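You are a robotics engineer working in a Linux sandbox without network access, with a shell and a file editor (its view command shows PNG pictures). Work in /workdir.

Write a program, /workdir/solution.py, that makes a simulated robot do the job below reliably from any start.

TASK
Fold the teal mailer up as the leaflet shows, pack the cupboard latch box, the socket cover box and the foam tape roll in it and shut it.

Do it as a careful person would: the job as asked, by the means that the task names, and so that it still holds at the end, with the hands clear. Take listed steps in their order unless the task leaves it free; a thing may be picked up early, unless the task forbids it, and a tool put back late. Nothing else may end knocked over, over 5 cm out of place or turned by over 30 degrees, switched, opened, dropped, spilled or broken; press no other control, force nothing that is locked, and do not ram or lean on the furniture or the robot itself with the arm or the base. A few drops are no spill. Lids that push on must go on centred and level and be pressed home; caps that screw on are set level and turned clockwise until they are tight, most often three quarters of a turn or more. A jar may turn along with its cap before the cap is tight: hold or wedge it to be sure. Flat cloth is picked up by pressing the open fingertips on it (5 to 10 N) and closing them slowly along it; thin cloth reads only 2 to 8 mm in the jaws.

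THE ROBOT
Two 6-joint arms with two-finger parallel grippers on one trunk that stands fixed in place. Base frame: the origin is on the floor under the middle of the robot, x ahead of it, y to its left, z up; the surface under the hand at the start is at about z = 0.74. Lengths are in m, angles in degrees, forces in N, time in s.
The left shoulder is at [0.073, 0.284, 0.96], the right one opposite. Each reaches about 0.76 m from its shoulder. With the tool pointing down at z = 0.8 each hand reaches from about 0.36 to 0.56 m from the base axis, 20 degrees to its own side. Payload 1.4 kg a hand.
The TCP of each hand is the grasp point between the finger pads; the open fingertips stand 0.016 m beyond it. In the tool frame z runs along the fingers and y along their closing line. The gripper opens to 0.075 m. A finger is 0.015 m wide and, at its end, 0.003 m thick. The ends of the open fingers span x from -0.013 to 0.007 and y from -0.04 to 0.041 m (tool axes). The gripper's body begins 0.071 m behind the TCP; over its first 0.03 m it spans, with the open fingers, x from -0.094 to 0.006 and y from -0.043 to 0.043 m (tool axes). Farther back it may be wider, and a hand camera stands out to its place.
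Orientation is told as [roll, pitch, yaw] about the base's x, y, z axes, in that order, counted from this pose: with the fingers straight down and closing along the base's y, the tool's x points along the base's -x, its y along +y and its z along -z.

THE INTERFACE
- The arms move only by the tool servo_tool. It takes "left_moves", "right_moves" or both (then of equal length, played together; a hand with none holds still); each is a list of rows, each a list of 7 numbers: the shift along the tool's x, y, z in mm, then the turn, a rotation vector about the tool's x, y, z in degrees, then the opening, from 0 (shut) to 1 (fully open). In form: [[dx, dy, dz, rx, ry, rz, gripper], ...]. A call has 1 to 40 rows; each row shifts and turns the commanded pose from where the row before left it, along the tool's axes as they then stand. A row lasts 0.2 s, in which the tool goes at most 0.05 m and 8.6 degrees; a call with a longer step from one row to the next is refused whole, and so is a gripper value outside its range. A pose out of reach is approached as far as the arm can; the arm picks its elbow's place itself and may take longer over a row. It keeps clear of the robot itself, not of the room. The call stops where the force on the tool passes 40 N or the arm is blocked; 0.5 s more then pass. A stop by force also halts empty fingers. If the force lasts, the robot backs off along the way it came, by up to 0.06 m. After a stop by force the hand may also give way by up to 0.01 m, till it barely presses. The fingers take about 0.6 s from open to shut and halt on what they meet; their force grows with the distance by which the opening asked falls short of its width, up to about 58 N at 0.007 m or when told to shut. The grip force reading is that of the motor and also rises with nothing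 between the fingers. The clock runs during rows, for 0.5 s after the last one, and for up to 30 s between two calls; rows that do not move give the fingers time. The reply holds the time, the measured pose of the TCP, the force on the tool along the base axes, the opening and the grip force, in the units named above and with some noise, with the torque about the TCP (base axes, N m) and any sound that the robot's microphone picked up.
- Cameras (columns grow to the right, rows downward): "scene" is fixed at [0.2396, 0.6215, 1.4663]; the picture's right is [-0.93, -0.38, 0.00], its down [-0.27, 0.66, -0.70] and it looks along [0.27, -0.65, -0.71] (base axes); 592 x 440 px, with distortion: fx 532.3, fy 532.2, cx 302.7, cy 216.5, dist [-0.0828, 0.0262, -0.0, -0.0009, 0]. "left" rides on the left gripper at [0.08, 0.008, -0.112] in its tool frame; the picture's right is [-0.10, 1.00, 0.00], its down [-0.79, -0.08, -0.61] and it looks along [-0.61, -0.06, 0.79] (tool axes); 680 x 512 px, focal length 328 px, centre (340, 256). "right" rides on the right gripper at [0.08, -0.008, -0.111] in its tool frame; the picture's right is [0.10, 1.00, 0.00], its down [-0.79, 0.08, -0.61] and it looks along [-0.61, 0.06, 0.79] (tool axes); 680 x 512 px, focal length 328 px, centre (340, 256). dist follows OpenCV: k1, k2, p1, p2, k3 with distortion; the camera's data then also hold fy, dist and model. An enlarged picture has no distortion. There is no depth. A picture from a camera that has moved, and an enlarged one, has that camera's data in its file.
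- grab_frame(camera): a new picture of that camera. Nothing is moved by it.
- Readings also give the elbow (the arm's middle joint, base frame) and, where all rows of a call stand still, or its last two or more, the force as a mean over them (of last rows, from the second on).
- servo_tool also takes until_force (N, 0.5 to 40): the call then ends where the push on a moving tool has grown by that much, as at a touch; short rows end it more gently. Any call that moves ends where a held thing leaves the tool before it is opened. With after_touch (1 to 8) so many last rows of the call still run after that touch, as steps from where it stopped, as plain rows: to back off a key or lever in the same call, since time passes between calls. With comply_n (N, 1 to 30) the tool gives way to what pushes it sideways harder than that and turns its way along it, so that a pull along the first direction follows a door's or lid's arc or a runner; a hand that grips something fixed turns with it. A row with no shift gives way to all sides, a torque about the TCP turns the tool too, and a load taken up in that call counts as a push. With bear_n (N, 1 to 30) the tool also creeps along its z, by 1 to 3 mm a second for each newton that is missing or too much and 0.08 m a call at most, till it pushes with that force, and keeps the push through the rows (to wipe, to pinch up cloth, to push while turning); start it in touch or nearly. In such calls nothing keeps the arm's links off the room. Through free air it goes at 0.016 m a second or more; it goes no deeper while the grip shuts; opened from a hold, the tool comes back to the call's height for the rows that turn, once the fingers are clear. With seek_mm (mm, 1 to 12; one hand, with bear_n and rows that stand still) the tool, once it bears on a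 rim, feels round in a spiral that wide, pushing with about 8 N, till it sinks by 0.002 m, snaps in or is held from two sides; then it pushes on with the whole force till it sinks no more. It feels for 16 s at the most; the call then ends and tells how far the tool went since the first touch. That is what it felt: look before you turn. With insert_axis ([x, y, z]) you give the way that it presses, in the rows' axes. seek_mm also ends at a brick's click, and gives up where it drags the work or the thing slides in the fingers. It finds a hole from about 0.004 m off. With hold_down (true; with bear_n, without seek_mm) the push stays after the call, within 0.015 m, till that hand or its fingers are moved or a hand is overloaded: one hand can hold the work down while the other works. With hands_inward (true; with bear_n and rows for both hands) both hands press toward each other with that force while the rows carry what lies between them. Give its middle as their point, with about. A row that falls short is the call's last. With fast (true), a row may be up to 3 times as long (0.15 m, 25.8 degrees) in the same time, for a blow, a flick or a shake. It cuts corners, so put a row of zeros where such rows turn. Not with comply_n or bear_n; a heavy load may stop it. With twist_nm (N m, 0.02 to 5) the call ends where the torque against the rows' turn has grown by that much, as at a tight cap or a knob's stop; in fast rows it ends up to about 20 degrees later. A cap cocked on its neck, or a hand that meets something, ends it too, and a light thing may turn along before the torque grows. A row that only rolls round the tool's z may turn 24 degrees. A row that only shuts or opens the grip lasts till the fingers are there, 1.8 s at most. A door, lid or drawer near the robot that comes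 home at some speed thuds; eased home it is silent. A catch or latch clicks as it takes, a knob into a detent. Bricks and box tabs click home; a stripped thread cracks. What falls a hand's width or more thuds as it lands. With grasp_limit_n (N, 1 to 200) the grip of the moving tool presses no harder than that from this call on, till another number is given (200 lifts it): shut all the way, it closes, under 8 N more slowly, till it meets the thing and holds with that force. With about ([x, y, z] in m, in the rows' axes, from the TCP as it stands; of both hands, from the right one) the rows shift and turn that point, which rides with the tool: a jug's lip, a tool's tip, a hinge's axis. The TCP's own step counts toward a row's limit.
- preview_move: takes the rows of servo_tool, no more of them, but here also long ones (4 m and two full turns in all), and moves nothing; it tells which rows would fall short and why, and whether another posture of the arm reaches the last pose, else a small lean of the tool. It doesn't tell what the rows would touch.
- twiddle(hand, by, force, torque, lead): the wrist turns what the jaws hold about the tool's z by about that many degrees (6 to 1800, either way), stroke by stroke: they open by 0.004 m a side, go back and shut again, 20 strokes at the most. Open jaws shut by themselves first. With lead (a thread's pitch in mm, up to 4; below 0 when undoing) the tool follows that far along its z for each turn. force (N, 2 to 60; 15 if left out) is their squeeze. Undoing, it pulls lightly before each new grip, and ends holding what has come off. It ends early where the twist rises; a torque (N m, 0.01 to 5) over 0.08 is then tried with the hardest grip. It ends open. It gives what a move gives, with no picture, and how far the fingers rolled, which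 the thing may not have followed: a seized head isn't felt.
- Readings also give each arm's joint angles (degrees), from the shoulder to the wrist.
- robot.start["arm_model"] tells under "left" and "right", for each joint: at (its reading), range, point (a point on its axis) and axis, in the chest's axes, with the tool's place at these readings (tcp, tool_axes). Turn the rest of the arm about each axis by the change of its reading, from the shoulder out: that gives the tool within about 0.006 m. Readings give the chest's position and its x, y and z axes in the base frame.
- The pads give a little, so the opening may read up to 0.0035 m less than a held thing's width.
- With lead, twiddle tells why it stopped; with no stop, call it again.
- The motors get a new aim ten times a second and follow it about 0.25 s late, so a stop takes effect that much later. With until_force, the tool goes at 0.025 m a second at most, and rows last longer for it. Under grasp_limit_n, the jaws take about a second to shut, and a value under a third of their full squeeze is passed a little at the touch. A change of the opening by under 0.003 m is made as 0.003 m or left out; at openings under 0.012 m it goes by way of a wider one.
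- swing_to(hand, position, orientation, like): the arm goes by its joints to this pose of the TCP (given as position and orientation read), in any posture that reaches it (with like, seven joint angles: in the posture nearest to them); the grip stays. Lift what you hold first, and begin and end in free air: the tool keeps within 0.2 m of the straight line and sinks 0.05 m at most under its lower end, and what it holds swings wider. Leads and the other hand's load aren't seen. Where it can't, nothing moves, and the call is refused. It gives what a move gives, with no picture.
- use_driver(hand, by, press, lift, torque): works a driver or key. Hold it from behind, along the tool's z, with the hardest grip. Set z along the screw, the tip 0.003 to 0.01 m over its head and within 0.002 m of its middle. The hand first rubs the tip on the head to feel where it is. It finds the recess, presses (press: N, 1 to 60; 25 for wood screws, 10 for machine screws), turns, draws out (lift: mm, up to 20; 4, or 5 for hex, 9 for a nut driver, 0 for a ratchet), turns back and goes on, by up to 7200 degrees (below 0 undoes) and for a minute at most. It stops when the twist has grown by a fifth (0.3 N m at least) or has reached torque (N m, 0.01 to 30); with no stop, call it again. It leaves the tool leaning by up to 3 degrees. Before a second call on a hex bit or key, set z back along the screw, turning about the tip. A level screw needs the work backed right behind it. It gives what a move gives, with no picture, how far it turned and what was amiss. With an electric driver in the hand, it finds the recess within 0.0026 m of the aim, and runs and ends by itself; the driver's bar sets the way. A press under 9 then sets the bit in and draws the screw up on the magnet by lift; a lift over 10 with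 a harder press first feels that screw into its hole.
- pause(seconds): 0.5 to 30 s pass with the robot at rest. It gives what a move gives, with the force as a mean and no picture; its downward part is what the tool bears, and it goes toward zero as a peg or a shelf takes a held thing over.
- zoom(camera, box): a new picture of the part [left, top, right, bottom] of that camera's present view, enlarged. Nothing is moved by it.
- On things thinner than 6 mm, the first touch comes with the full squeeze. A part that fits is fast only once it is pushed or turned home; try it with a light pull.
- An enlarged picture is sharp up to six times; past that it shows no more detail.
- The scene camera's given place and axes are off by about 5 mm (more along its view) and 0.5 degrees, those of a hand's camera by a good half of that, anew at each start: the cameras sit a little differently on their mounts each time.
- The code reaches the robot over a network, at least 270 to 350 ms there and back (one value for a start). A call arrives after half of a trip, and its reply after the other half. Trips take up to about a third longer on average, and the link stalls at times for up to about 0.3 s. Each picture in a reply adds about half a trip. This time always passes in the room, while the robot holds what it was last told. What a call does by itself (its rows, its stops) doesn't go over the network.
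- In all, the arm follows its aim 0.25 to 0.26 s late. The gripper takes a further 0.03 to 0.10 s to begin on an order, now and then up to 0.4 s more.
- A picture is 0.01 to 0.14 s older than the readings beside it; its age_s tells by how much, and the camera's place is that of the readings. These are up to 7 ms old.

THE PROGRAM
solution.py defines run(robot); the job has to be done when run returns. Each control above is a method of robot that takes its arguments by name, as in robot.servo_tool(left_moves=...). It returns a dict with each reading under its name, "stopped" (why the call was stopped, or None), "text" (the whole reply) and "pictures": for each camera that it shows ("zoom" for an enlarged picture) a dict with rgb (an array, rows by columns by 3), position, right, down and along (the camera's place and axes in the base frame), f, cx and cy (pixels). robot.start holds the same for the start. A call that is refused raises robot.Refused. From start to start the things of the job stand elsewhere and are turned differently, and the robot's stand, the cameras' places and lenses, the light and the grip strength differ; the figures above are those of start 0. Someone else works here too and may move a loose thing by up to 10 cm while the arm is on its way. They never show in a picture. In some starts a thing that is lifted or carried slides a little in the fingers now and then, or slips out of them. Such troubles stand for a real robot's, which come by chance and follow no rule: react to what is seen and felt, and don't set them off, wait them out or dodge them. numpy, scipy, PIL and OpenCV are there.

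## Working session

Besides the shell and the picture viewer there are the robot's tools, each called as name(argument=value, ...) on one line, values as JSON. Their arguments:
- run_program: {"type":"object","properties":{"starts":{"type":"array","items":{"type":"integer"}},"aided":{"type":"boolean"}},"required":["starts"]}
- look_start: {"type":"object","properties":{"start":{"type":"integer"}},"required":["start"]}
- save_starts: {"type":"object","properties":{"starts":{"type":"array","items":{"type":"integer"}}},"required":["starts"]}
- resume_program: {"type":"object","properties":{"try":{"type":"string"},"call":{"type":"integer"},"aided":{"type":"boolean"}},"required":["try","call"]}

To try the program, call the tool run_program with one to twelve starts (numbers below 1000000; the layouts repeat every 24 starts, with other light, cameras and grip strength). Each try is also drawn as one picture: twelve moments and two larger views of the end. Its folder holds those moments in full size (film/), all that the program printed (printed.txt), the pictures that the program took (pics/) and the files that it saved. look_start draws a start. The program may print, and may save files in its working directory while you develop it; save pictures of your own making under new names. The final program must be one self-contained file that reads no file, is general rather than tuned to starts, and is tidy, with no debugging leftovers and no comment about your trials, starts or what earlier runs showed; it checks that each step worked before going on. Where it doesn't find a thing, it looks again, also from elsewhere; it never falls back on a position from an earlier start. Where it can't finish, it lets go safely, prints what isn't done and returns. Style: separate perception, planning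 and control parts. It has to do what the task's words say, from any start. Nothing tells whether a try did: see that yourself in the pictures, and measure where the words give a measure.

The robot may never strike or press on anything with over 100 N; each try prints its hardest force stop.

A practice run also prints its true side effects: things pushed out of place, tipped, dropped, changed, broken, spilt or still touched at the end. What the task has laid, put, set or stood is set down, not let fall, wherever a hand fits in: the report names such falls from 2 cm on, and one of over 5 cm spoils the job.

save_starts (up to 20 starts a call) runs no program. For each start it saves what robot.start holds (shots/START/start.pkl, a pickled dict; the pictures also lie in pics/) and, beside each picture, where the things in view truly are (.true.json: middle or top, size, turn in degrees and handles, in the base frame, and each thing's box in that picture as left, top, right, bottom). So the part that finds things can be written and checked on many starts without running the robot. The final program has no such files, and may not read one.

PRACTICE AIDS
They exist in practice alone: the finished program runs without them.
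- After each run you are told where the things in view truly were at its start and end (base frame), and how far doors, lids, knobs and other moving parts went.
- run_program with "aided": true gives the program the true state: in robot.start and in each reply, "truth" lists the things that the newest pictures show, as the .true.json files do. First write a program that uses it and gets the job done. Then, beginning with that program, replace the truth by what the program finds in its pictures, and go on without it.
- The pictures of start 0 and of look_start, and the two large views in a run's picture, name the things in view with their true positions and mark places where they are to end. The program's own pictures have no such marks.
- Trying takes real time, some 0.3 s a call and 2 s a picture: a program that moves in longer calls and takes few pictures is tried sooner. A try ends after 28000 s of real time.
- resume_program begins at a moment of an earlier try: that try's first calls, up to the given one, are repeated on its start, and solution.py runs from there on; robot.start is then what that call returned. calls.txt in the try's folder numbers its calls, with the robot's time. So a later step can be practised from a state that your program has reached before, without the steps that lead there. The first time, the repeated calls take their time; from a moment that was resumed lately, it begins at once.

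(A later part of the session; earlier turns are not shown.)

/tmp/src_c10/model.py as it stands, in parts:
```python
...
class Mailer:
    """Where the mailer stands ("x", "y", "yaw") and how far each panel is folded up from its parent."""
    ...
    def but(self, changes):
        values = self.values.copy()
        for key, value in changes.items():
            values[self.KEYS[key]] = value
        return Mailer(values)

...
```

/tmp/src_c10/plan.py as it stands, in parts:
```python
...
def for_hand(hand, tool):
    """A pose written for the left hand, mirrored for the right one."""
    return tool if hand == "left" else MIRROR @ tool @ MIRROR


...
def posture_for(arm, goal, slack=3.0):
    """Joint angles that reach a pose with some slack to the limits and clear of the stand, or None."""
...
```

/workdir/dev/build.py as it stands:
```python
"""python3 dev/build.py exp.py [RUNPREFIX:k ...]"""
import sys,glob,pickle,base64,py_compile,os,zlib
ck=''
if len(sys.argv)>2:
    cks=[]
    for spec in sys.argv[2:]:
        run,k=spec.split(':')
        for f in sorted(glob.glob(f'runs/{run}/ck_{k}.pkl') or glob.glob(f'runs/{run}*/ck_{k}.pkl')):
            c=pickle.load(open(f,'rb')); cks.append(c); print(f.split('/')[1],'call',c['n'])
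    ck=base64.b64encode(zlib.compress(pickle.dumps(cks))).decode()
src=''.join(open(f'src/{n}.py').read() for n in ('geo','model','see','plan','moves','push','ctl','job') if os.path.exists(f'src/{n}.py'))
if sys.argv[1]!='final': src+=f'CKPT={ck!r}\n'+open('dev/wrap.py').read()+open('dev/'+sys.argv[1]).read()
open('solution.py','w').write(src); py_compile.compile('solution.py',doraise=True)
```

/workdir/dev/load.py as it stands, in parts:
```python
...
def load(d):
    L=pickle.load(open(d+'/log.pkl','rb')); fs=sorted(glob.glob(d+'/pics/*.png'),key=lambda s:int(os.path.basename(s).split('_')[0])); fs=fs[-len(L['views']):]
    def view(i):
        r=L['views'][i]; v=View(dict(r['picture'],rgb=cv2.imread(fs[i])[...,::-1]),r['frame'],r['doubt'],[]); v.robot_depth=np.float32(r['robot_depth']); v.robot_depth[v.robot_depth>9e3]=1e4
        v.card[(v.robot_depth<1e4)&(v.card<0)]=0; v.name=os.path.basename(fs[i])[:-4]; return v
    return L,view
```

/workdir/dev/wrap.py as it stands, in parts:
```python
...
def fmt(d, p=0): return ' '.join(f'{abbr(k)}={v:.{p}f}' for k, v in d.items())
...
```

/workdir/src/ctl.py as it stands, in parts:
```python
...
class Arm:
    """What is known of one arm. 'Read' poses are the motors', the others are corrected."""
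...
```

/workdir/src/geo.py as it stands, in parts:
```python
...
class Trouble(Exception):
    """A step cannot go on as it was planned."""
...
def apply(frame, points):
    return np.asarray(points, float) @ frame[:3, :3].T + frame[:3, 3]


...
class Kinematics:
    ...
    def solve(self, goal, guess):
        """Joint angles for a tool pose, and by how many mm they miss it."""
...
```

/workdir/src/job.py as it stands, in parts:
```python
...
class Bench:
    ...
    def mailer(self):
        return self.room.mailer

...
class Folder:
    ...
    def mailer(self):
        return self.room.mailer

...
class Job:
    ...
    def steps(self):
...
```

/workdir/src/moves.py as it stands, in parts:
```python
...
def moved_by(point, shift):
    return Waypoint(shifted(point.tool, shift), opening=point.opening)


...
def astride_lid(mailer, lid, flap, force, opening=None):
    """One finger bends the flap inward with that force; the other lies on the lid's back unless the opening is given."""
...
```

```bash
cd /workdir; cat src/geo.py src/model.py src/plan.py
```

```text
import copy
from contextlib import suppress
from itertools import product, takewhile
from typing import NamedTuple

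import cv2
import numpy as np
from scipy.ndimage import gaussian_filter, map_coordinates
from scipy.optimize import least_squares
from scipy.spatial import cKDTree
from scipy.spatial.transform import Rotation

# ======================================================================= geometry
# Lengths are in mm and angles in degrees; poses are 4x4 matrices.

HANDS = ("left", "right")
TABLE_Z = 740.0
FINGERS_DOWN = np.diag([-1.0, 1.0, -1.0])


class Trouble(Exception):
    """A step cannot go on as it was planned."""


def other(hand):
    return "left" if hand == "right" else "right"


def unit(v):
    v = np.asarray(v, float)
    return v / np.linalg.norm(v)


def wrap(angle):
    return (angle + 180.0) % 360.0 - 180.0


def cos_sin(angle):
    return np.cos(np.radians(angle)), np.sin(np.radians(angle))


def turn(axis, angle):
    """Rotation matrix about an axis, given as a vector or as "x", "y" or "z"."""
    axis = np.eye(3)["xyz".index(axis)] if isinstance(axis, str) else unit(axis)
    return cv2.Rodrigues(axis * np.radians(angle))[0]


def pose(rotation=None, position=(0, 0, 0)):
    out = np.eye(4)
    if rotation is not None:
        out[:3, :3] = rotation
    out[:3, 3] = position
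    return out


def about(point, axis, angle):
    """Rigid motion that turns about the line through a point."""
    rotation = turn(axis, angle)
    return pose(rotation, np.asarray(point, float) - rotation @ point)


def inverse(frame):
    return pose(frame[:3, :3].T, -frame[:3, :3].T @ frame[:3, 3])


def apply(frame, points):
    return np.asarray(points, float) @ frame[:3, :3].T + frame[:3, 3]


def shifted(frame, shift):
    return pose(frame[:3, :3], frame[:3, 3] + shift)


def rotation_vector(rotation):
    return np.degrees(Rotation.from_matrix(rotation).as_rotvec())


def twist(six):
    """Pose from a shift and a rotation vector."""
    return pose(cv2.Rodrigues(np.radians(np.array(six[3:6], float)))[0], six[:3])


def on_table(x, y, yaw):
    return pose(turn("z", yaw), (x, y, TABLE_Z))


def heading(frame):
    return np.degrees(np.arctan2(frame[1, 0], frame[0, 0]))


def between(a, b, share):
    step = rotation_vector(a[:3, :3].T @ b[:3, :3]) * share
    return pose(a[:3, :3] @ twist([0, 0, 0, *step])[:3, :3], a[:3, 3] + share * (b[:3, 3] - a[:3, 3]))


def gap(a, b):
    """Distance and angle between two poses."""
    return np.linalg.norm(b[:3, 3] - a[:3, 3]), np.linalg.norm(rotation_vector(a[:3, :3].T @ b[:3, :3]))


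def orthonormal(columns):
    u, _, v = np.linalg.svd(np.array(columns, float).T)
    return u @ v


def generators(points, axes):
    """Generators of the turns about lines, each given by a point and a unit axis."""
    out = np.zeros((len(points), 4, 4))
    out[:, :3, :3] = np.cross(np.eye(3), axes[:, None])
    out[:, :3, 3] = np.cross(points, axes)
    return out


def turned(lines, angles):
    """The motions that turn about those lines by these angles."""
    angles = np.radians(angles)[:, None, None]
    return np.eye(4) + np.sin(angles) * lines + (1 - np.cos(angles)) * (lines @ lines)


def rotated(frames, vectors):
    """Each vector turned by its own frame."""
    return np.einsum("nij,nj->ni", frames[:, :3, :3], vectors)


class Kinematics:
    """One arm's six turning joints, from the model that the robot gives."""

    USED = [0, 1, 3, 4, 5, 6]

    def __init__(self, start, hand):
        model = start["arm_model"][hand]
        chest = pose(orthonormal(start["chest axes"]), 1000 * np.array(start["chest position"]))
        self.zero = np.array(model["at"])[self.USED]
        self.limits = np.array(model["range"])[self.USED]
        self.points = apply(chest, 1000 * np.array(model["point"])[self.USED])
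        self.axes = np.array([chest[:3, :3] @ unit(a) for a in np.array(model["axis"])[self.USED]])
        self.tool = chest @ pose(orthonormal(model["tool_axes"]), 1000 * np.array(model["tcp"]))
        self.generators = generators(self.points, self.axes)

    def move_base(self, shift):
        self.points, self.tool = self.points + shift, shifted(self.tool, shift)
        self.generators = generators(self.points, self.axes)

    def chain(self, angles):
        """The tool's pose, and a point and the axis of each joint."""
        frames = turned(self.generators, angles - self.zero)
        for index in range(1, 6):
            frames[index] = frames[index - 1] @ frames[index]
        return frames[5] @ self.tool, rotated(frames, self.points) + frames[:, :3, 3], rotated(frames, self.axes)

    def forward(self, angles):
        return self.chain(angles)[0]

    def solve(self, goal, guess):
        """Joint angles for a tool pose, and by how many mm they miss it."""
        angles, weight = np.array(guess, float), np.array([1, 1, 1, 200, 200, 200.0])
        for _ in range(40):
            tool, points, axes = self.chain(angles)
            error = np.r_[goal[:3, 3] - tool[:3, 3], cv2.Rodrigues(goal[:3, :3] @ tool[:3, :3].T)[0].ravel()] * weight
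            if np.linalg.norm(error) < 0.05:
                break
            jacobian = np.vstack([np.cross(axes, tool[:3, 3] - points).T, axes.T]) * weight[:, None]
            step = np.degrees(np.linalg.solve(jacobian.T @ jacobian + 10 * np.eye(6), jacobian.T @ error))
            angles = np.clip(angles + step * min(1, 25 / np.abs(step).max()), *self.limits.T)
        return angles, np.linalg.norm(error)


# ======================================================================= the mailer
# Its frame: origin on the table under the middle of the base, X toward the lid, Y to the left.

CARD = 3.0
HALF_X = 54.0       # hinges of the front and back walls
HALF_Y = 93.3       # hinges of the outer side walls
WALL = 73.0         # height of the walls
LID = 104.6
LID_END = 298.0     # free edge of the tuck flap on the flat blank
STRIP_END = 244.0   # free edge of an inner wall on the flat blank
SIDES = {"left": 1, "right": -1}


def mirrored(half):
    return half + [(x, -y) for x, y in half[::-1]]


def cut_panels():
    """name: (parent, a point on the hinge, direction away from it, outline) on the flat blank."""
    notch = [(-126.5 + 11 * np.sin(a), 11 * np.cos(a)) for a in np.radians([60, 30, 0])]
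    panels = {
        "base": (None, (0, 0), (1, 0), mirrored([(-54, 90.3), (-53, 93.3), (53, 93.3), (54, 90.3)])),
        "front": ("base", (-54, 0), (-1, 0), [(-115.5, 0)] + mirrored(notch + [(-126.5, 90.3), (-54, 90.3)])),
        "back": ("base", (54, 0), (1, 0), mirrored([(54, 90.3), (127, 90.3)])),
        "lid": ("back", (127, 0), (1, 0), mirrored([(127, 82.2), (231.6, 82.2)])),
        "flap": ("lid", (231.6, 0), (1, 0),
                 mirrored([(231.6, 77.5), (276, 77.5), (284.4, 75.8), (291.5, 71), (296.3, 64), (298, 55.5)])),
    }
    ear = [(57.3, 90), (57.3, 136.8), (61.3, 140.8), (109.3, 140.8), (123.3, 116.5), (124.7, 90)]
    wing = [(129.3, 82.2), (132.7, 97), (140.7, 113.8), (155, 129.5), (174, 145.8), (202.7, 145.8), (224.7, 82.2)]
    for side, sign in SIDES.items():
        for name, parent, hinge, outline in (
            ("front ear", "front", 90, [(-x, y) for x, y in ear]),
            ("back ear", "back", 90, ear),
            ("outer", "base", 93.3, [(-54, 93.3), (-55.5, 97), (-55.5, 166.3), (55.5, 166.3), (55.5, 97), (54, 93.3)]),
            ("top", f"{side} outer", 166.3, [(-51.3, 166.3), (-51.3, 173.2), (51.3, 173.2), (51.3, 166.3)]),
            ("inner", f"{side} top", 173.2, [(-51.3, 173.2), (-48.3, 243.8), (48.3, 243.8), (51.3, 173.2)]),
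            ("wing", "lid", 82.2, wing),
        ):
            panels[f"{side} {name}"] = (parent, (0, sign * hinge), (0, sign), [(x, sign * y) for x, y in outline])
    return panels


PANELS = cut_panels()
PANEL = {name: index for index, name in enumerate(PANELS)}
PARENTS = [PANEL.get(panel[0]) for panel in PANELS.values()]
HINGE_POINTS = np.array([(*panel[1], CARD / 2) for panel in PANELS.values()])
HINGE_AXES = np.array([(panel[2][1], -panel[2][0], 0.0) for panel in PANELS.values()])
BOUNDS = np.array([[(*np.min(panel[3], 0), 0), (*np.max(panel[3], 0), CARD)] for panel in PANELS.values()])


def carrying_hinges():
    """For each panel, the panels whose hinges carry it."""
    carried = np.eye(len(PANELS), dtype=bool)
    for index, parent in enumerate(PARENTS[1:], 1):
        carried[index] |= carried[parent]
    return carried


def panel_chart():
    """Picture of the flat blank at 1 mm a pixel, holding each panel's index and -1 beside it."""
    chart = np.full((900, 900), -1, np.int16)
    for index, panel in enumerate(PANELS.values()):
        cv2.fillPoly(chart, [np.int32(np.round(8 * (np.array(panel[3]) + 450)))], index, shift=3)
    return chart


HINGES = generators(HINGE_POINTS, HINGE_AXES)
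CARRIED_BY = carrying_hinges()
CHART = panel_chart()


def chart_at(chart, x, y):
    return chart[np.clip(y + 450.5, 0, 899).astype(int), np.clip(x + 450.5, 0, 899).astype(int)]


class Mailer:
    """Where the mailer stands ("x", "y", "yaw") and how far each panel is folded up from its parent."""

    KEYS = {key: index for index, key in enumerate(["x", "y", "yaw", *list(PANELS)[1:]])}

    def __init__(self, values):
        self.values = np.pad(np.array(values, float), (0, len(self.KEYS) - len(values)))
        self.place = on_table(*self.values[:3])
        self.local = turned(HINGES, np.r_[0, self.values[3:]])
        for index, parent in enumerate(PARENTS[1:], 1):
            self.local[index] = self.local[parent] @ self.local[index]
        self.frames = self.place @ self.local

    def __getitem__(self, key):
        return self.values[self.KEYS[key]]

    def but(self, changes):
        values = self.values.copy()
        for key, value in changes.items():
            values[self.KEYS[key]] = value
        return Mailer(values)

    def at(self, place):
        return self.but({"x": place[0, 3], "y": place[1, 3], "yaw": heading(place)})

    def in_panels(self, points):
        """Points of the base frame as seen from each panel, in the coordinates of the flat blank."""
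        return (points - self.frames[:, None, :3, 3]) @ self.frames[:, :3, :3]

    def distance(self, points):
        local = self.in_panels(points)
        outside = np.maximum(np.maximum(BOUNDS[:, :1] - local, local - BOUNDS[:, 1:]), 0)
        return np.sqrt((outside ** 2).sum(-1).min())


# ======================================================================= the robot's body

OPEN = 75.0         # full opening of a gripper
TIP = 16.0          # the fingertips stand this far beyond the TCP
FINGERTIPS = (0.0, 0.0, TIP)
PALM_EDGE = (6.0, 0.0, -71.0)


def lattice(*ranges):
    return np.stack(np.meshgrid(*(np.linspace(*spread) for spread in ranges), indexing="ij"), -1).reshape(-1, len(ranges))


FINGER = np.array([(x, y, TIP - depth) for depth in (0, 6, 14, 24, 36, 48, 61, 74, 87)
                   for x in np.linspace(6, -7 - depth, 2 + depth // 16) for y in (0, min(28, 3 + 0.38 * depth))])
GRIPPER = [lattice((-94, 6, 6), (-45, 45, 6), (-71, -101, 2)), lattice((-76, -12, 4), (-32, 32, 4), (-115, -190, 4))]
HAND_CAMERA = [lattice((65, 100, 2), (-24, 24, 3), (-100, -140, 3)), lattice((0, 60, 4), (-12, 12, 2), (-118, -130, 2))]
AROUND_LINK = 36 * np.array([unit(corner) for corner in lattice((-1, 1, 3), (-1, 1, 3), (-1, 1, 3)) if np.abs(corner).sum() % 2])
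SEEN_BY_OWN_CAMERA = (0, 1, 2, 6, 7)  # of the hand's and the links' parts


def hand_parts(tool, width):
    """Convex parts of a hand as clouds of points: two each for the fingers, the gripper and the camera."""
    fingers = [(FINGER + (0, width / 2, 0)) * (1, sign, 1) for sign in (1, -1)]
    return [apply(tool, part) for part in fingers + GRIPPER + HAND_CAMERA]


def link_parts(joints):
    """The same for the upper arm, the forearm and the wrist, from points on the joints' axes."""
    return [(np.linspace(joints[a], joints[b], count)[:, None] + AROUND_LINK).reshape(-1, 3)
            for a, b, count in ((1, 2, 4), (2, 3, 6), (3, 4, 3), (4, 5, 2))]


# ======================================================================= the things to pack


class Item:
    """A thing to pack: its size, with the long side along its own x, and where it was last seen."""

    def __init__(self, name, colour, size, hole=0.0):
        self.name, self.colour, self.size, self.round = name, colour, np.array(size, float), hole > 0
        angles = np.radians(np.arange(0, 361, 15))
        unit_rim = np.c_[np.cos(angles), np.sin(angles)] if self.round else np.array([(1, 1), (-1, 1), (-1, -1), (1, -1)])
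        rim = unit_rim * self.size[:2] / 2
        self.top = np.vstack([rim, unit_rim * hole / 2]) if self.round else rim
        self.hull = np.vstack([np.c_[rim, np.full(len(rim), z)] for z in (0, self.size[2])])
        self.place = None

    def distance(self, points):
        local = apply(inverse(self.place), points) - (0, 0, self.size[2] / 2)
        return np.linalg.norm(np.maximum(0, np.abs(local) - self.size / 2), axis=1).min()


def packing_list():
    return [Item("cupboard latch box", "orange", (105, 48, 18)), Item("socket cover box", "blue", (85, 52, 17)),
            Item("foam tape roll", "red", (52, 52, 16), hole=32)]


# ======================================================================= planning: postures and routes

STAND_FRONT = 165.0  # the robot's own stand reaches nearly this far forward
MIRROR = np.diag([1.0, -1.0, 1.0, 1.0])
SIGHT_ORIGIN = np.array([80.0, 0.0, -112.0])  # a hand's camera, in its tool frame
SIGHT_LINE = unit([-0.33, 0.0, 0.94])         # the middle of what the fingers leave of its view


class Waypoint(NamedTuple):
    """A tool pose, the force with which a point of the hand is to push there, and the opening (None: as it is)."""

    tool: np.ndarray
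    push: tuple = (0, 0, 0)
    opening: float = None
    contact: tuple = FINGERTIPS


def lean(yaw=0.0, roll=0.0, pitch=0.0):
    """Fingers down and turned by yaw; then roll > 0 points them toward +Y, pitch > 0 toward +X."""
    return turn("y", -pitch) @ turn("x", roll) @ turn("z", yaw) @ FINGERS_DOWN


def fingertip(point, rotation, across=0.0, along=0.0):
    """Tool pose that puts the fingertips (or a spot that far off them along the tool's y and x) at a point."""
    return pose(rotation, np.asarray(point, float) - rotation @ [along, across, TIP])


def backed(tool, distance):
    return tool @ pose(None, (0, 0, -distance))


def for_hand(hand, tool):
    """A pose written for the left hand, mirrored for the right one."""
    return tool if hand == "left" else MIRROR @ tool @ MIRROR


def standby(hand):
    return for_hand(hand, pose(lean(), (345, 310, 930)))


def posture_for(arm, goal, slack=3.0):
    """Joint angles that reach a pose with some slack to the limits and clear of the stand, or None."""
    kinematics = arm.kinematics
    wrist = apply(goal, (-44, 0, -150)) - kinematics.points[0]
    corners = apply(goal, [(95, 0, -111), (6, 45, -90), (6, -45, -90), (-94, 45, -90), (-94, -45, -90), (-44, 0, -190)])
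    if np.linalg.norm(wrist) > 590 or np.any((corners[:, 0] < STAND_FRONT) & (corners[:, 2] < 900)):
        return None
    guess = np.array([np.degrees(np.arctan2(wrist[1], wrist[0])) * kinematics.axes[0, 2], 30, 90, 55, 90, 0])
    seen = kinematics.forward(guess)[:3, :3].T @ goal[:3, 0]
    sense = kinematics.axes[5] @ kinematics.tool[:3, 2]
    guess[5] = np.clip(sense * np.degrees(np.arctan2(seen[1], seen[0])), -110, 110)
    angles, miss = kinematics.solve(goal, guess)
    room = np.minimum(angles - arm.offsets - kinematics.limits[:, 0], kinematics.limits[:, 1] - angles + arm.offsets)
    return angles if miss < 0.5 and room.min() > slack and 25 < angles[2] < 165 - 2 * slack else None


class Room:
    """What the arms have to keep clear of."""

    def __init__(self):
        self.mailer = None
        self.table = None

    def spare(self, arm, angles, other_arm):
        """By how much an arm in this posture is farther than it has to be from everything."""
        tool, joints, _ = arm.kinematics.chain(angles)
        points = np.vstack(hand_parts(tool, arm.opening) + link_parts(joints)[1:] + [apply(tool, arm.load)])
        spares = [points[:, 2].min() - TABLE_Z - 30, np.maximum(points[:, 0] - STAND_FRONT, points[:, 2] - 900).min(),
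                  other_arm.query(points, distance_upper_bound=100)[0].min() - 35]
        if self.mailer:
            spares.append(self.mailer.distance(points) - 14)
        if self.table:
            spares.append(self.table.leaflet_distance(points).min() - 15)
        return min(spares)


def plan_route(arm, end, room, other_arm):
    """Postures that lead to another one by way of the lifts that keep the arm clearest."""
    start, forward = arm.posture + arm.offsets, arm.kinematics.forward

    def lifts(angles):
        tool = forward(angles)
        raised = [backed(tool, 50), shifted(tool, (0, 0, 80)), shifted(backed(tool, 50), (0, 60 * SIDES[arm.hand], 70))]
        return [[]] + [[arm.kinematics.solve(goal, angles)[0]] for goal in raised]

    def spread(stops):
        return np.vstack([np.linspace(a, b, int(np.abs(b - a).max() / 5.5) + 2)[1:] for a, b in zip(stops, stops[1:])])

    def intrusion(postures):
        spares = np.array([room.spare(arm, angles, other_arm) for angles in postures])
        steps = np.arange(len(spares))
        allowed = np.minimum(0, np.minimum(at_start + 3 * steps, at_end + 3 * steps[::-1]) - 1)
        return (np.minimum(0, spares - allowed) ** 2).sum()

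    at_start, at_end = room.spare(arm, start, other_arm), room.spare(arm, end, other_arm)
    routes = [spread([start, end])]
    costs = [intrusion(routes[0])]
    if costs[0] > 4:
        middles, leaving, arriving = ([], [posture_for(arm, standby(arm.hand))]), lifts(start), lifts(end)
        for route in sorted((spread([start, *a, *b, *c, end]) for a in leaving for b in middles for c in arriving), key=len):
            routes.append(route)
            costs.append(intrusion(route))
            if costs[-1] <= 4:
                break
    return routes[int(np.argmin(costs))]


def viewpoints(arm, target, room, other_arm, distances, spare=15.0):
    """Postures from which the hand's camera has a point in view."""
    found = []
    for yaw, roll, pitch in lattice((-120, 40, 5), (-54, 18, 5), (-15, 30, 4)):
        for distance in distances:
            rotation = for_hand(arm.hand, pose(lean(yaw, roll, pitch)))[:3, :3]
            angles = posture_for(arm, pose(rotation, target - rotation @ (SIGHT_ORIGIN + distance * SIGHT_LINE)), 8)
            if angles is not None and room.spare(arm, angles, other_arm) > spare:
                found.append(angles)
    return found


def varied_tour(postures, start, count):
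    """So many postures that differ most from each other, in a short order."""
    postures, chosen = np.array(postures), [0]
    while len(chosen) < min(count, len(postures)):
        apart = np.linalg.norm((postures[:, None] - postures[chosen]) * (2, 2, 1, 1, 1, 0.5), axis=2)
        chosen.append(int(apart.min(1).argmax()))
    tour = [start]
    while chosen:
        nearest = min(chosen, key=lambda index: np.abs(postures[index] - tour[-1]).max())
        chosen.remove(nearest)
        tour.append(postures[nearest])
    return tour[1:]


# ======================================================================= planning: grasps

GRASP_HEIGHT = 6.0  # of the fingertips over the bottom of a thing


def grasps(item, loose):
    """Tool poses on a thing, in its own frame, the squarest first; loose ones lean and leave it askew in the hand."""
    found = []
    for yaw in range(0, 360, 30) if item.round else (0, 180):
        for pitch, skew, roll, shift in lattice((0, 36, 5), (-20, 20, 5), (-6, 6, 3), (0, 18, 2)) if loose else [(0, 0, 0, 0)]:
            if not (item.round and (skew or shift)):
                tool = fingertip((-shift, 0, GRASP_HEIGHT + abs(roll) / 2 + pitch / 12), turn("z", skew) @ lean(0, roll, pitch))
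                found.append((pitch + 1.5 * abs(skew) + 3 * abs(roll) + shift, pose(turn("z", yaw)) @ tool))
    return [tool for _, tool in sorted(found, key=lambda pair: pair[0])]


def can_grasp(arm, tool):
    return all(posture_for(arm, goal) is not None for goal in (tool, backed(tool, 70)))


def choose_grasp(arm, item, place, others, loose):
    """The squarest grasp that the arm reaches with its open hand clear of the other things, or None."""
    for grasp in grasps(item, loose):
        hand = np.vstack(hand_parts(place @ grasp, OPEN))
        if all(thing.distance(hand[hand[:, 2] > TABLE_Z + 10]) > 6 for thing in others) and can_grasp(arm, place @ grasp):
            return grasp
    return None


def parking_place(arm, item, grasp, others, room):
    """A free place far to the arm's side, where the thing can be set down with this grasp and taken up squarely."""
    spots = lattice((265, 535, 19), (385, 565, 13), (-180, 150, 12))
    for x, y, yaw in sorted(spots, key=lambda spot: max(485 - spot[1], (spot[1] - 485) / 5) + 0.15 * abs(spot[0] - 380) + 40 * abs(cos_sin(spot[2])[1])):
        place = on_table(x, y * SIDES[arm.hand], yaw)
        hull = apply(place, item.hull)
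        if (room.table.margin(hull).min() > 22 and all(thing.distance(hull) > (20 if thing is room.mailer else 45) for thing in others)
                and can_grasp(arm, place @ grasp) and choose_grasp(arm, item, place, others, False) is not None):
            return place
    raise Trouble(f"there is no room to set the {item.name} aside")
```

```bash
cd /workdir; cat > dev/dbg.py <<'EOF'
def run(robot):
    _t=Trouble.__init__
    def t(s,*a): _t(s,*a); traceback.print_stack(limit=7); print(JOB.rig.room.mailer.values.round())
    Trouble.__init__=t
    steps(robot)
EOF
python3 dev/build.py dbg.py; time python3 dev/mock.py -q 0 2>&1 | head -50
```

```text
  File "solution.py", line 2425, in shut
    bench.ensure("shut the lid", lambda: self.mailer["lid"] > 84, close, tries=1)
  File "solution.py", line 1880, in ensure
    action(attempt)
  File "solution.py", line 2411, in close
    bench.approach(hand, moved_by(astride_lid(self.mailer, self.mailer["lid"], self.mailer["flap"], 0, 60), (0, 0, 25)))
  File "solution.py", line 1789, in approach
    self.go(hand, point)
  File "solution.py", line 1785, in go
    self.rig.travel(hand, point.tool, point.opening)
  File "solution.py", line 1609, in travel
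    raise Trouble(f"a pose is out of the {hand} arm's reach")
  File "solution.py", line 2602, in t
    def t(s,*a): _t(s,*a); traceback.print_stack(limit=7); print(JOB.rig.room.mailer.values.round())
  File "/workdir/dev/mock.py", line 49, in <module>
    for st in map(int,args): low.clear(); G['CKPT']=''; print('start',st); G['run'](Mock(st)); print('  ',' '.join(f'{k[0]}{k[1]}:{k[2]}={v}' for k,v in low.items()))
  File "solution.py", line 2604, in run
    steps(robot)
  File "solution.py", line 2593, in steps
    job.attempt(step); checkpoint(job, STEP + 1)
  File "solution.py", line 2456, in attempt
    step()
  File "solution.py", line 2425, in shut
    bench.ensure("shut the lid", lambda: self.mailer["lid"] > 84, close, tries=1)
  File "solution.py", line 1884, in ensure
    raise Trouble(f"could not {what}")
  File "solution.py", line 2602, in t
    def t(s,*a): _t(s,*a); traceback.print_stack(limit=7); print(JOB.rig.room.mailer.values.round())
  File "solution.py", line 2425, in shut
    bench.ensure("shut the lid", lambda: self.mailer["lid"] > 84, close, tries=1)
  File "solution.py", line 1880, in ensure
    action(attempt)
  File "solution.py", line 2411, in close
    bench.approach(hand, moved_by(astride_lid(self.mailer, self.mailer["lid"], self.mailer["flap"], 0, 60), (0, 0, 25)))
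  File "solution.py", line 1789, in approach
    self.go(hand, point)
  File "solution.py", line 1785, in go
    self.rig.travel(hand, point.tool, point.opening)
  File "solution.py", line 1609, in travel
    raise Trouble(f"a pose is out of the {hand} arm's reach")
  File "solution.py", line 2602, in t
    def t(s,*a): _t(s,*a); traceback.print_stack(limit=7); print(JOB.rig.room.mailer.values.round())
  File "/workdir/dev/mock.py", line 49, in <module>
    for st in map(int,args): low.clear(); G['CKPT']=''; print('start',st); G['run'](Mock(st)); print('  ',' '.join(f'{k[0]}{k[1]}:{k[2]}={v}' for k,v in low.items()))
  File "solution.py", line 2604, in run
    steps(robot)
  File "solution.py", line 2593, in steps
    job.attempt(step); checkpoint(job, STEP + 1)
  File "solution.py", line 2461, in attempt
    step()
real	0m12.307s
user	0m12.167s
sys	0m0.326s
```

```bash
cd /workdir; cat > dev/dbg.py <<'EOF'
def run(robot):
    _t=Trouble.__init__
    def t(s,*a): _t(s,*a); m=JOB.rig.room.mailer; print(traceback.format_stack(limit=5)[0], fmt({k:m[k] for k in m.KEYS}))
    Trouble.__init__=t
    steps(robot)
EOF
python3 dev/build.py dbg.py; time python3 dev/mock.py -q 0 2>&1 | head -20; grep -n '"lid"' /tmp/src_c10/job.py
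```

```text
start 0
   845.9 TROUBLE 463 a pose is out of the right arm's reach
  File "solution.py", line 2411, in close
    bench.approach(hand, moved_by(astride_lid(self.mailer, self.mailer["lid"], self.mailer["flap"], 0, 60), (0, 0, 25)))
 x=405 y=0 yaw=0 front=85 back=85 lid=9 flap=58 LFE=90 LBE=90 LO=90 LT=90 LI=90 LW=99 RFE=90 RBE=90 RO=90 RT=90 RI=90 RW=99
   852.7 TROUBLE 467 could not shut the lid
  File "solution.py", line 2593, in steps
    job.attempt(step); checkpoint(job, STEP + 1)
 x=405 y=0 yaw=0 front=85 back=85 lid=9 flap=58 LFE=90 LBE=90 LO=90 LT=90 LI=90 LW=99 RFE=90 RBE=90 RO=90 RT=90 RI=90 RW=99
   861.6 TROUBLE 473 a pose is out of the right arm's reach
  File "solution.py", line 2411, in close
    bench.approach(hand, moved_by(astride_lid(self.mailer, self.mailer["lid"], self.mailer["flap"], 0, 60), (0, 0, 25)))
 x=405 y=0 yaw=0 front=85 back=85 lid=9 flap=58 LFE=90 LBE=90 LO=90 LT=90 LI=90 LW=99 RFE=90 RBE=90 RO=90 RT=90 RI=90 RW=99
   868.4 TROUBLE 477 could not shut the lid
  File "solution.py", line 2593, in steps
    job.attempt(step); checkpoint(job, STEP + 1)
 x=405 y=0 yaw=0 front=85 back=85 lid=9 flap=58 LFE=90 LBE=90 LO=90 LT=90 LI=90 LW=99 RFE=90 RBE=90 RO=90 RT=90 RI=90 RW=99
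   868.4 FAILED in 14 
   
493:                bench.expect({"back": (0, 4, 25), "lid": (0, 2, 25)})
499:                bench.expect({"back": (5, 60, 90), "lid": (-5, 9, 40), "flap": (-5, 0, 25)})
518:                bench.expect({"back": (55, 89, 110), "front": (55, 89, 110), "lid": (-10, self.mailer["lid"], 35)})
668:            bench.pinch("right", "lid", lid_pinch, 60, 95)
686:                    bench.pinch("right", "lid", lid_pinch, 60, 95)
706:            bench.approach(hand, moved_by(astride_lid(self.mailer, self.mailer["lid"], self.mailer["flap"], 0, 60), (0, 0, 25)))
707:            mailer, lid, flap = self.mailer, self.mailer["lid"], self.mailer["flap"]
708:            bench.expect({"lid": (30, 88, 95), "flap": (40, 90, 110)})
720:        bench.ensure("shut the lid", lambda: self.mailer["lid"] > 84, close, tries=1)
real	0m11.071s
user	0m10.977s
sys	0m0.276s
```

```bash
cd /workdir; cat dev/load.py; cat > /tmp/r1.py <<'EOF'
exec(open('dev/load.py').read())
start=pickle.load(open('shots/0/start.pkl','rb'))
arm=Arm(start,'right')
for x in (385,395,405,415,425):
  for back,lid in ((85,0),(85,9),(90,0),(90,9),(90,20)):
    m=Mailer([x,0,0]).but({'back':back,'lid':lid,'flap':58})
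    w=moved_by(astride_lid(m,lid,58,0,60),(0,0,25))
    T=m.place@for_hand('right',w.tool)
    wrist=apply(T,(-44,0,-150))-arm.kinematics.points[0]
    q,miss=arm.kinematics.solve(T,np.array([20,30,90,55,90,0.]))
    print(x,back,lid,T[:3,3].round(),round(np.linalg.norm(wrist)),posture_for(arm,T,0.5) is not None,q.round(),round(miss,1))
print(arm.kinematics.limits)
EOF
python3 /tmp/r1.py
```

```text
import pickle,glob,sys,os,time
exec(''.join(open(f'/workdir/src/{n}.py').read() for n in ('geo','model','see','plan','moves','push','ctl') if os.path.exists(f'/workdir/src/{n}.py')))
np.set_printoptions(linewidth=200,suppress=True,precision=1)
def load(d):
    L=pickle.load(open(d+'/log.pkl','rb')); fs=sorted(glob.glob(d+'/pics/*.png'),key=lambda s:int(os.path.basename(s).split('_')[0])); fs=fs[-len(L['views']):]
    def view(i):
        r=L['views'][i]; v=View(dict(r['picture'],rgb=cv2.imread(fs[i])[...,::-1]),r['frame'],r['doubt'],[]); v.robot_depth=np.float32(r['robot_depth']); v.robot_depth[v.robot_depth>9e3]=1e4
        v.card[(v.robot_depth<1e4)&(v.card<0)]=0; v.name=os.path.basename(fs[i])[:-4]; return v
    return L,view
385 85 0 [450.   9. 991.] 532 False [ 37.  54.  22.  88.  74. -51.] 1.3
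385 85 9 [429.   9. 986.] 518 True [ 39.  44.  42.  78.  77. -49.] 0.0
385 90 0 [432.   9. 989.] 519 True [ 38.  44.  42.  78.  75. -50.] 0.0
385 90 9 [412.   9. 981.] 504 True [ 41.  38.  53.  73.  77. -48.] 0.0
385 90 20 [389.  11. 969.] 490 True [ 45.  35.  60.  70.  83. -45.] 0.0
395 85 0 [460.   9. 991.] 540 False [ 36.  56.  18.  88.  74. -52.] 51.4
395 85 9 [439.   9. 986.] 525 True [ 39.  48.  35.  82.  77. -50.] 0.0
395 90 0 [442.   9. 989.] 526 True [ 38.  48.  34.  82.  75. -51.] 0.0
395 90 9 [422.   9. 981.] 511 True [ 40.  41.  48.  75.  77. -49.] 0.0
395 90 20 [399.  11. 969.] 496 True [ 44.  38.  56.  72.  83. -46.] 0.0
405 85 0 [470.   9. 991.] 547 False [ 36.  65.   2.  88.  74. -53.] 11.1
405 85 9 [449.   9. 986.] 532 False [ 38.  54.  23.  87.  76. -51.] 0.0
405 90 0 [452.   9. 989.] 533 False [ 37.  55.  21.  88.  74. -52.] 0.4
405 90 9 [432.   9. 981.] 518 True [ 39.  44.  42.  78.  77. -50.] 0.0
405 90 20 [409.  11. 969.] 503 True [ 43.  40.  52.  74.  83. -47.] 0.0
415 85 0 [480.   9. 991.] 554 False [ 35.  65.   2.  88.  74. -53.] 17.9
415 85 9 [459.   9. 986.] 539 False [ 37.  67.   2.  88.  76. -52.] 5.2
415 90 0 [462.   9. 989.] 540 False [ 36.  58.  15.  88.  74. -52.] 57.1
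415 90 9 [442.   9. 981.] 525 True [ 38.  48.  35.  81.  77. -50.] 0.0
415 90 20 [419.  11. 969.] 510 True [ 42.  43.  48.  76.  83. -48.] 0.0
425 85 0 [490.   9. 991.] 562 False [ 34.  65.   2.  88.  74. -54.] 22.3
425 85 9 [469.   9. 986.] 546 False [ 36.  65.   2.  88.  76. -52.] 10.4
425 90 0 [472.   9. 989.] 547 False [ 35.  65.   2.  88.  74. -53.] 11.2
425 90 9 [452.   9. 981.] 532 False [ 38.  54.  24.  86.  76. -51.] 0.0
425 90 20 [429.  11. 969.] 516 True [ 41.  46.  42.  78.  83. -48.] 0.0
[[-148.  173.]
 [ -88.  118.]
 [   2.  175.]
 [ -88.   88.]
 [   2.  178.]
 [-118.  118.]]
```

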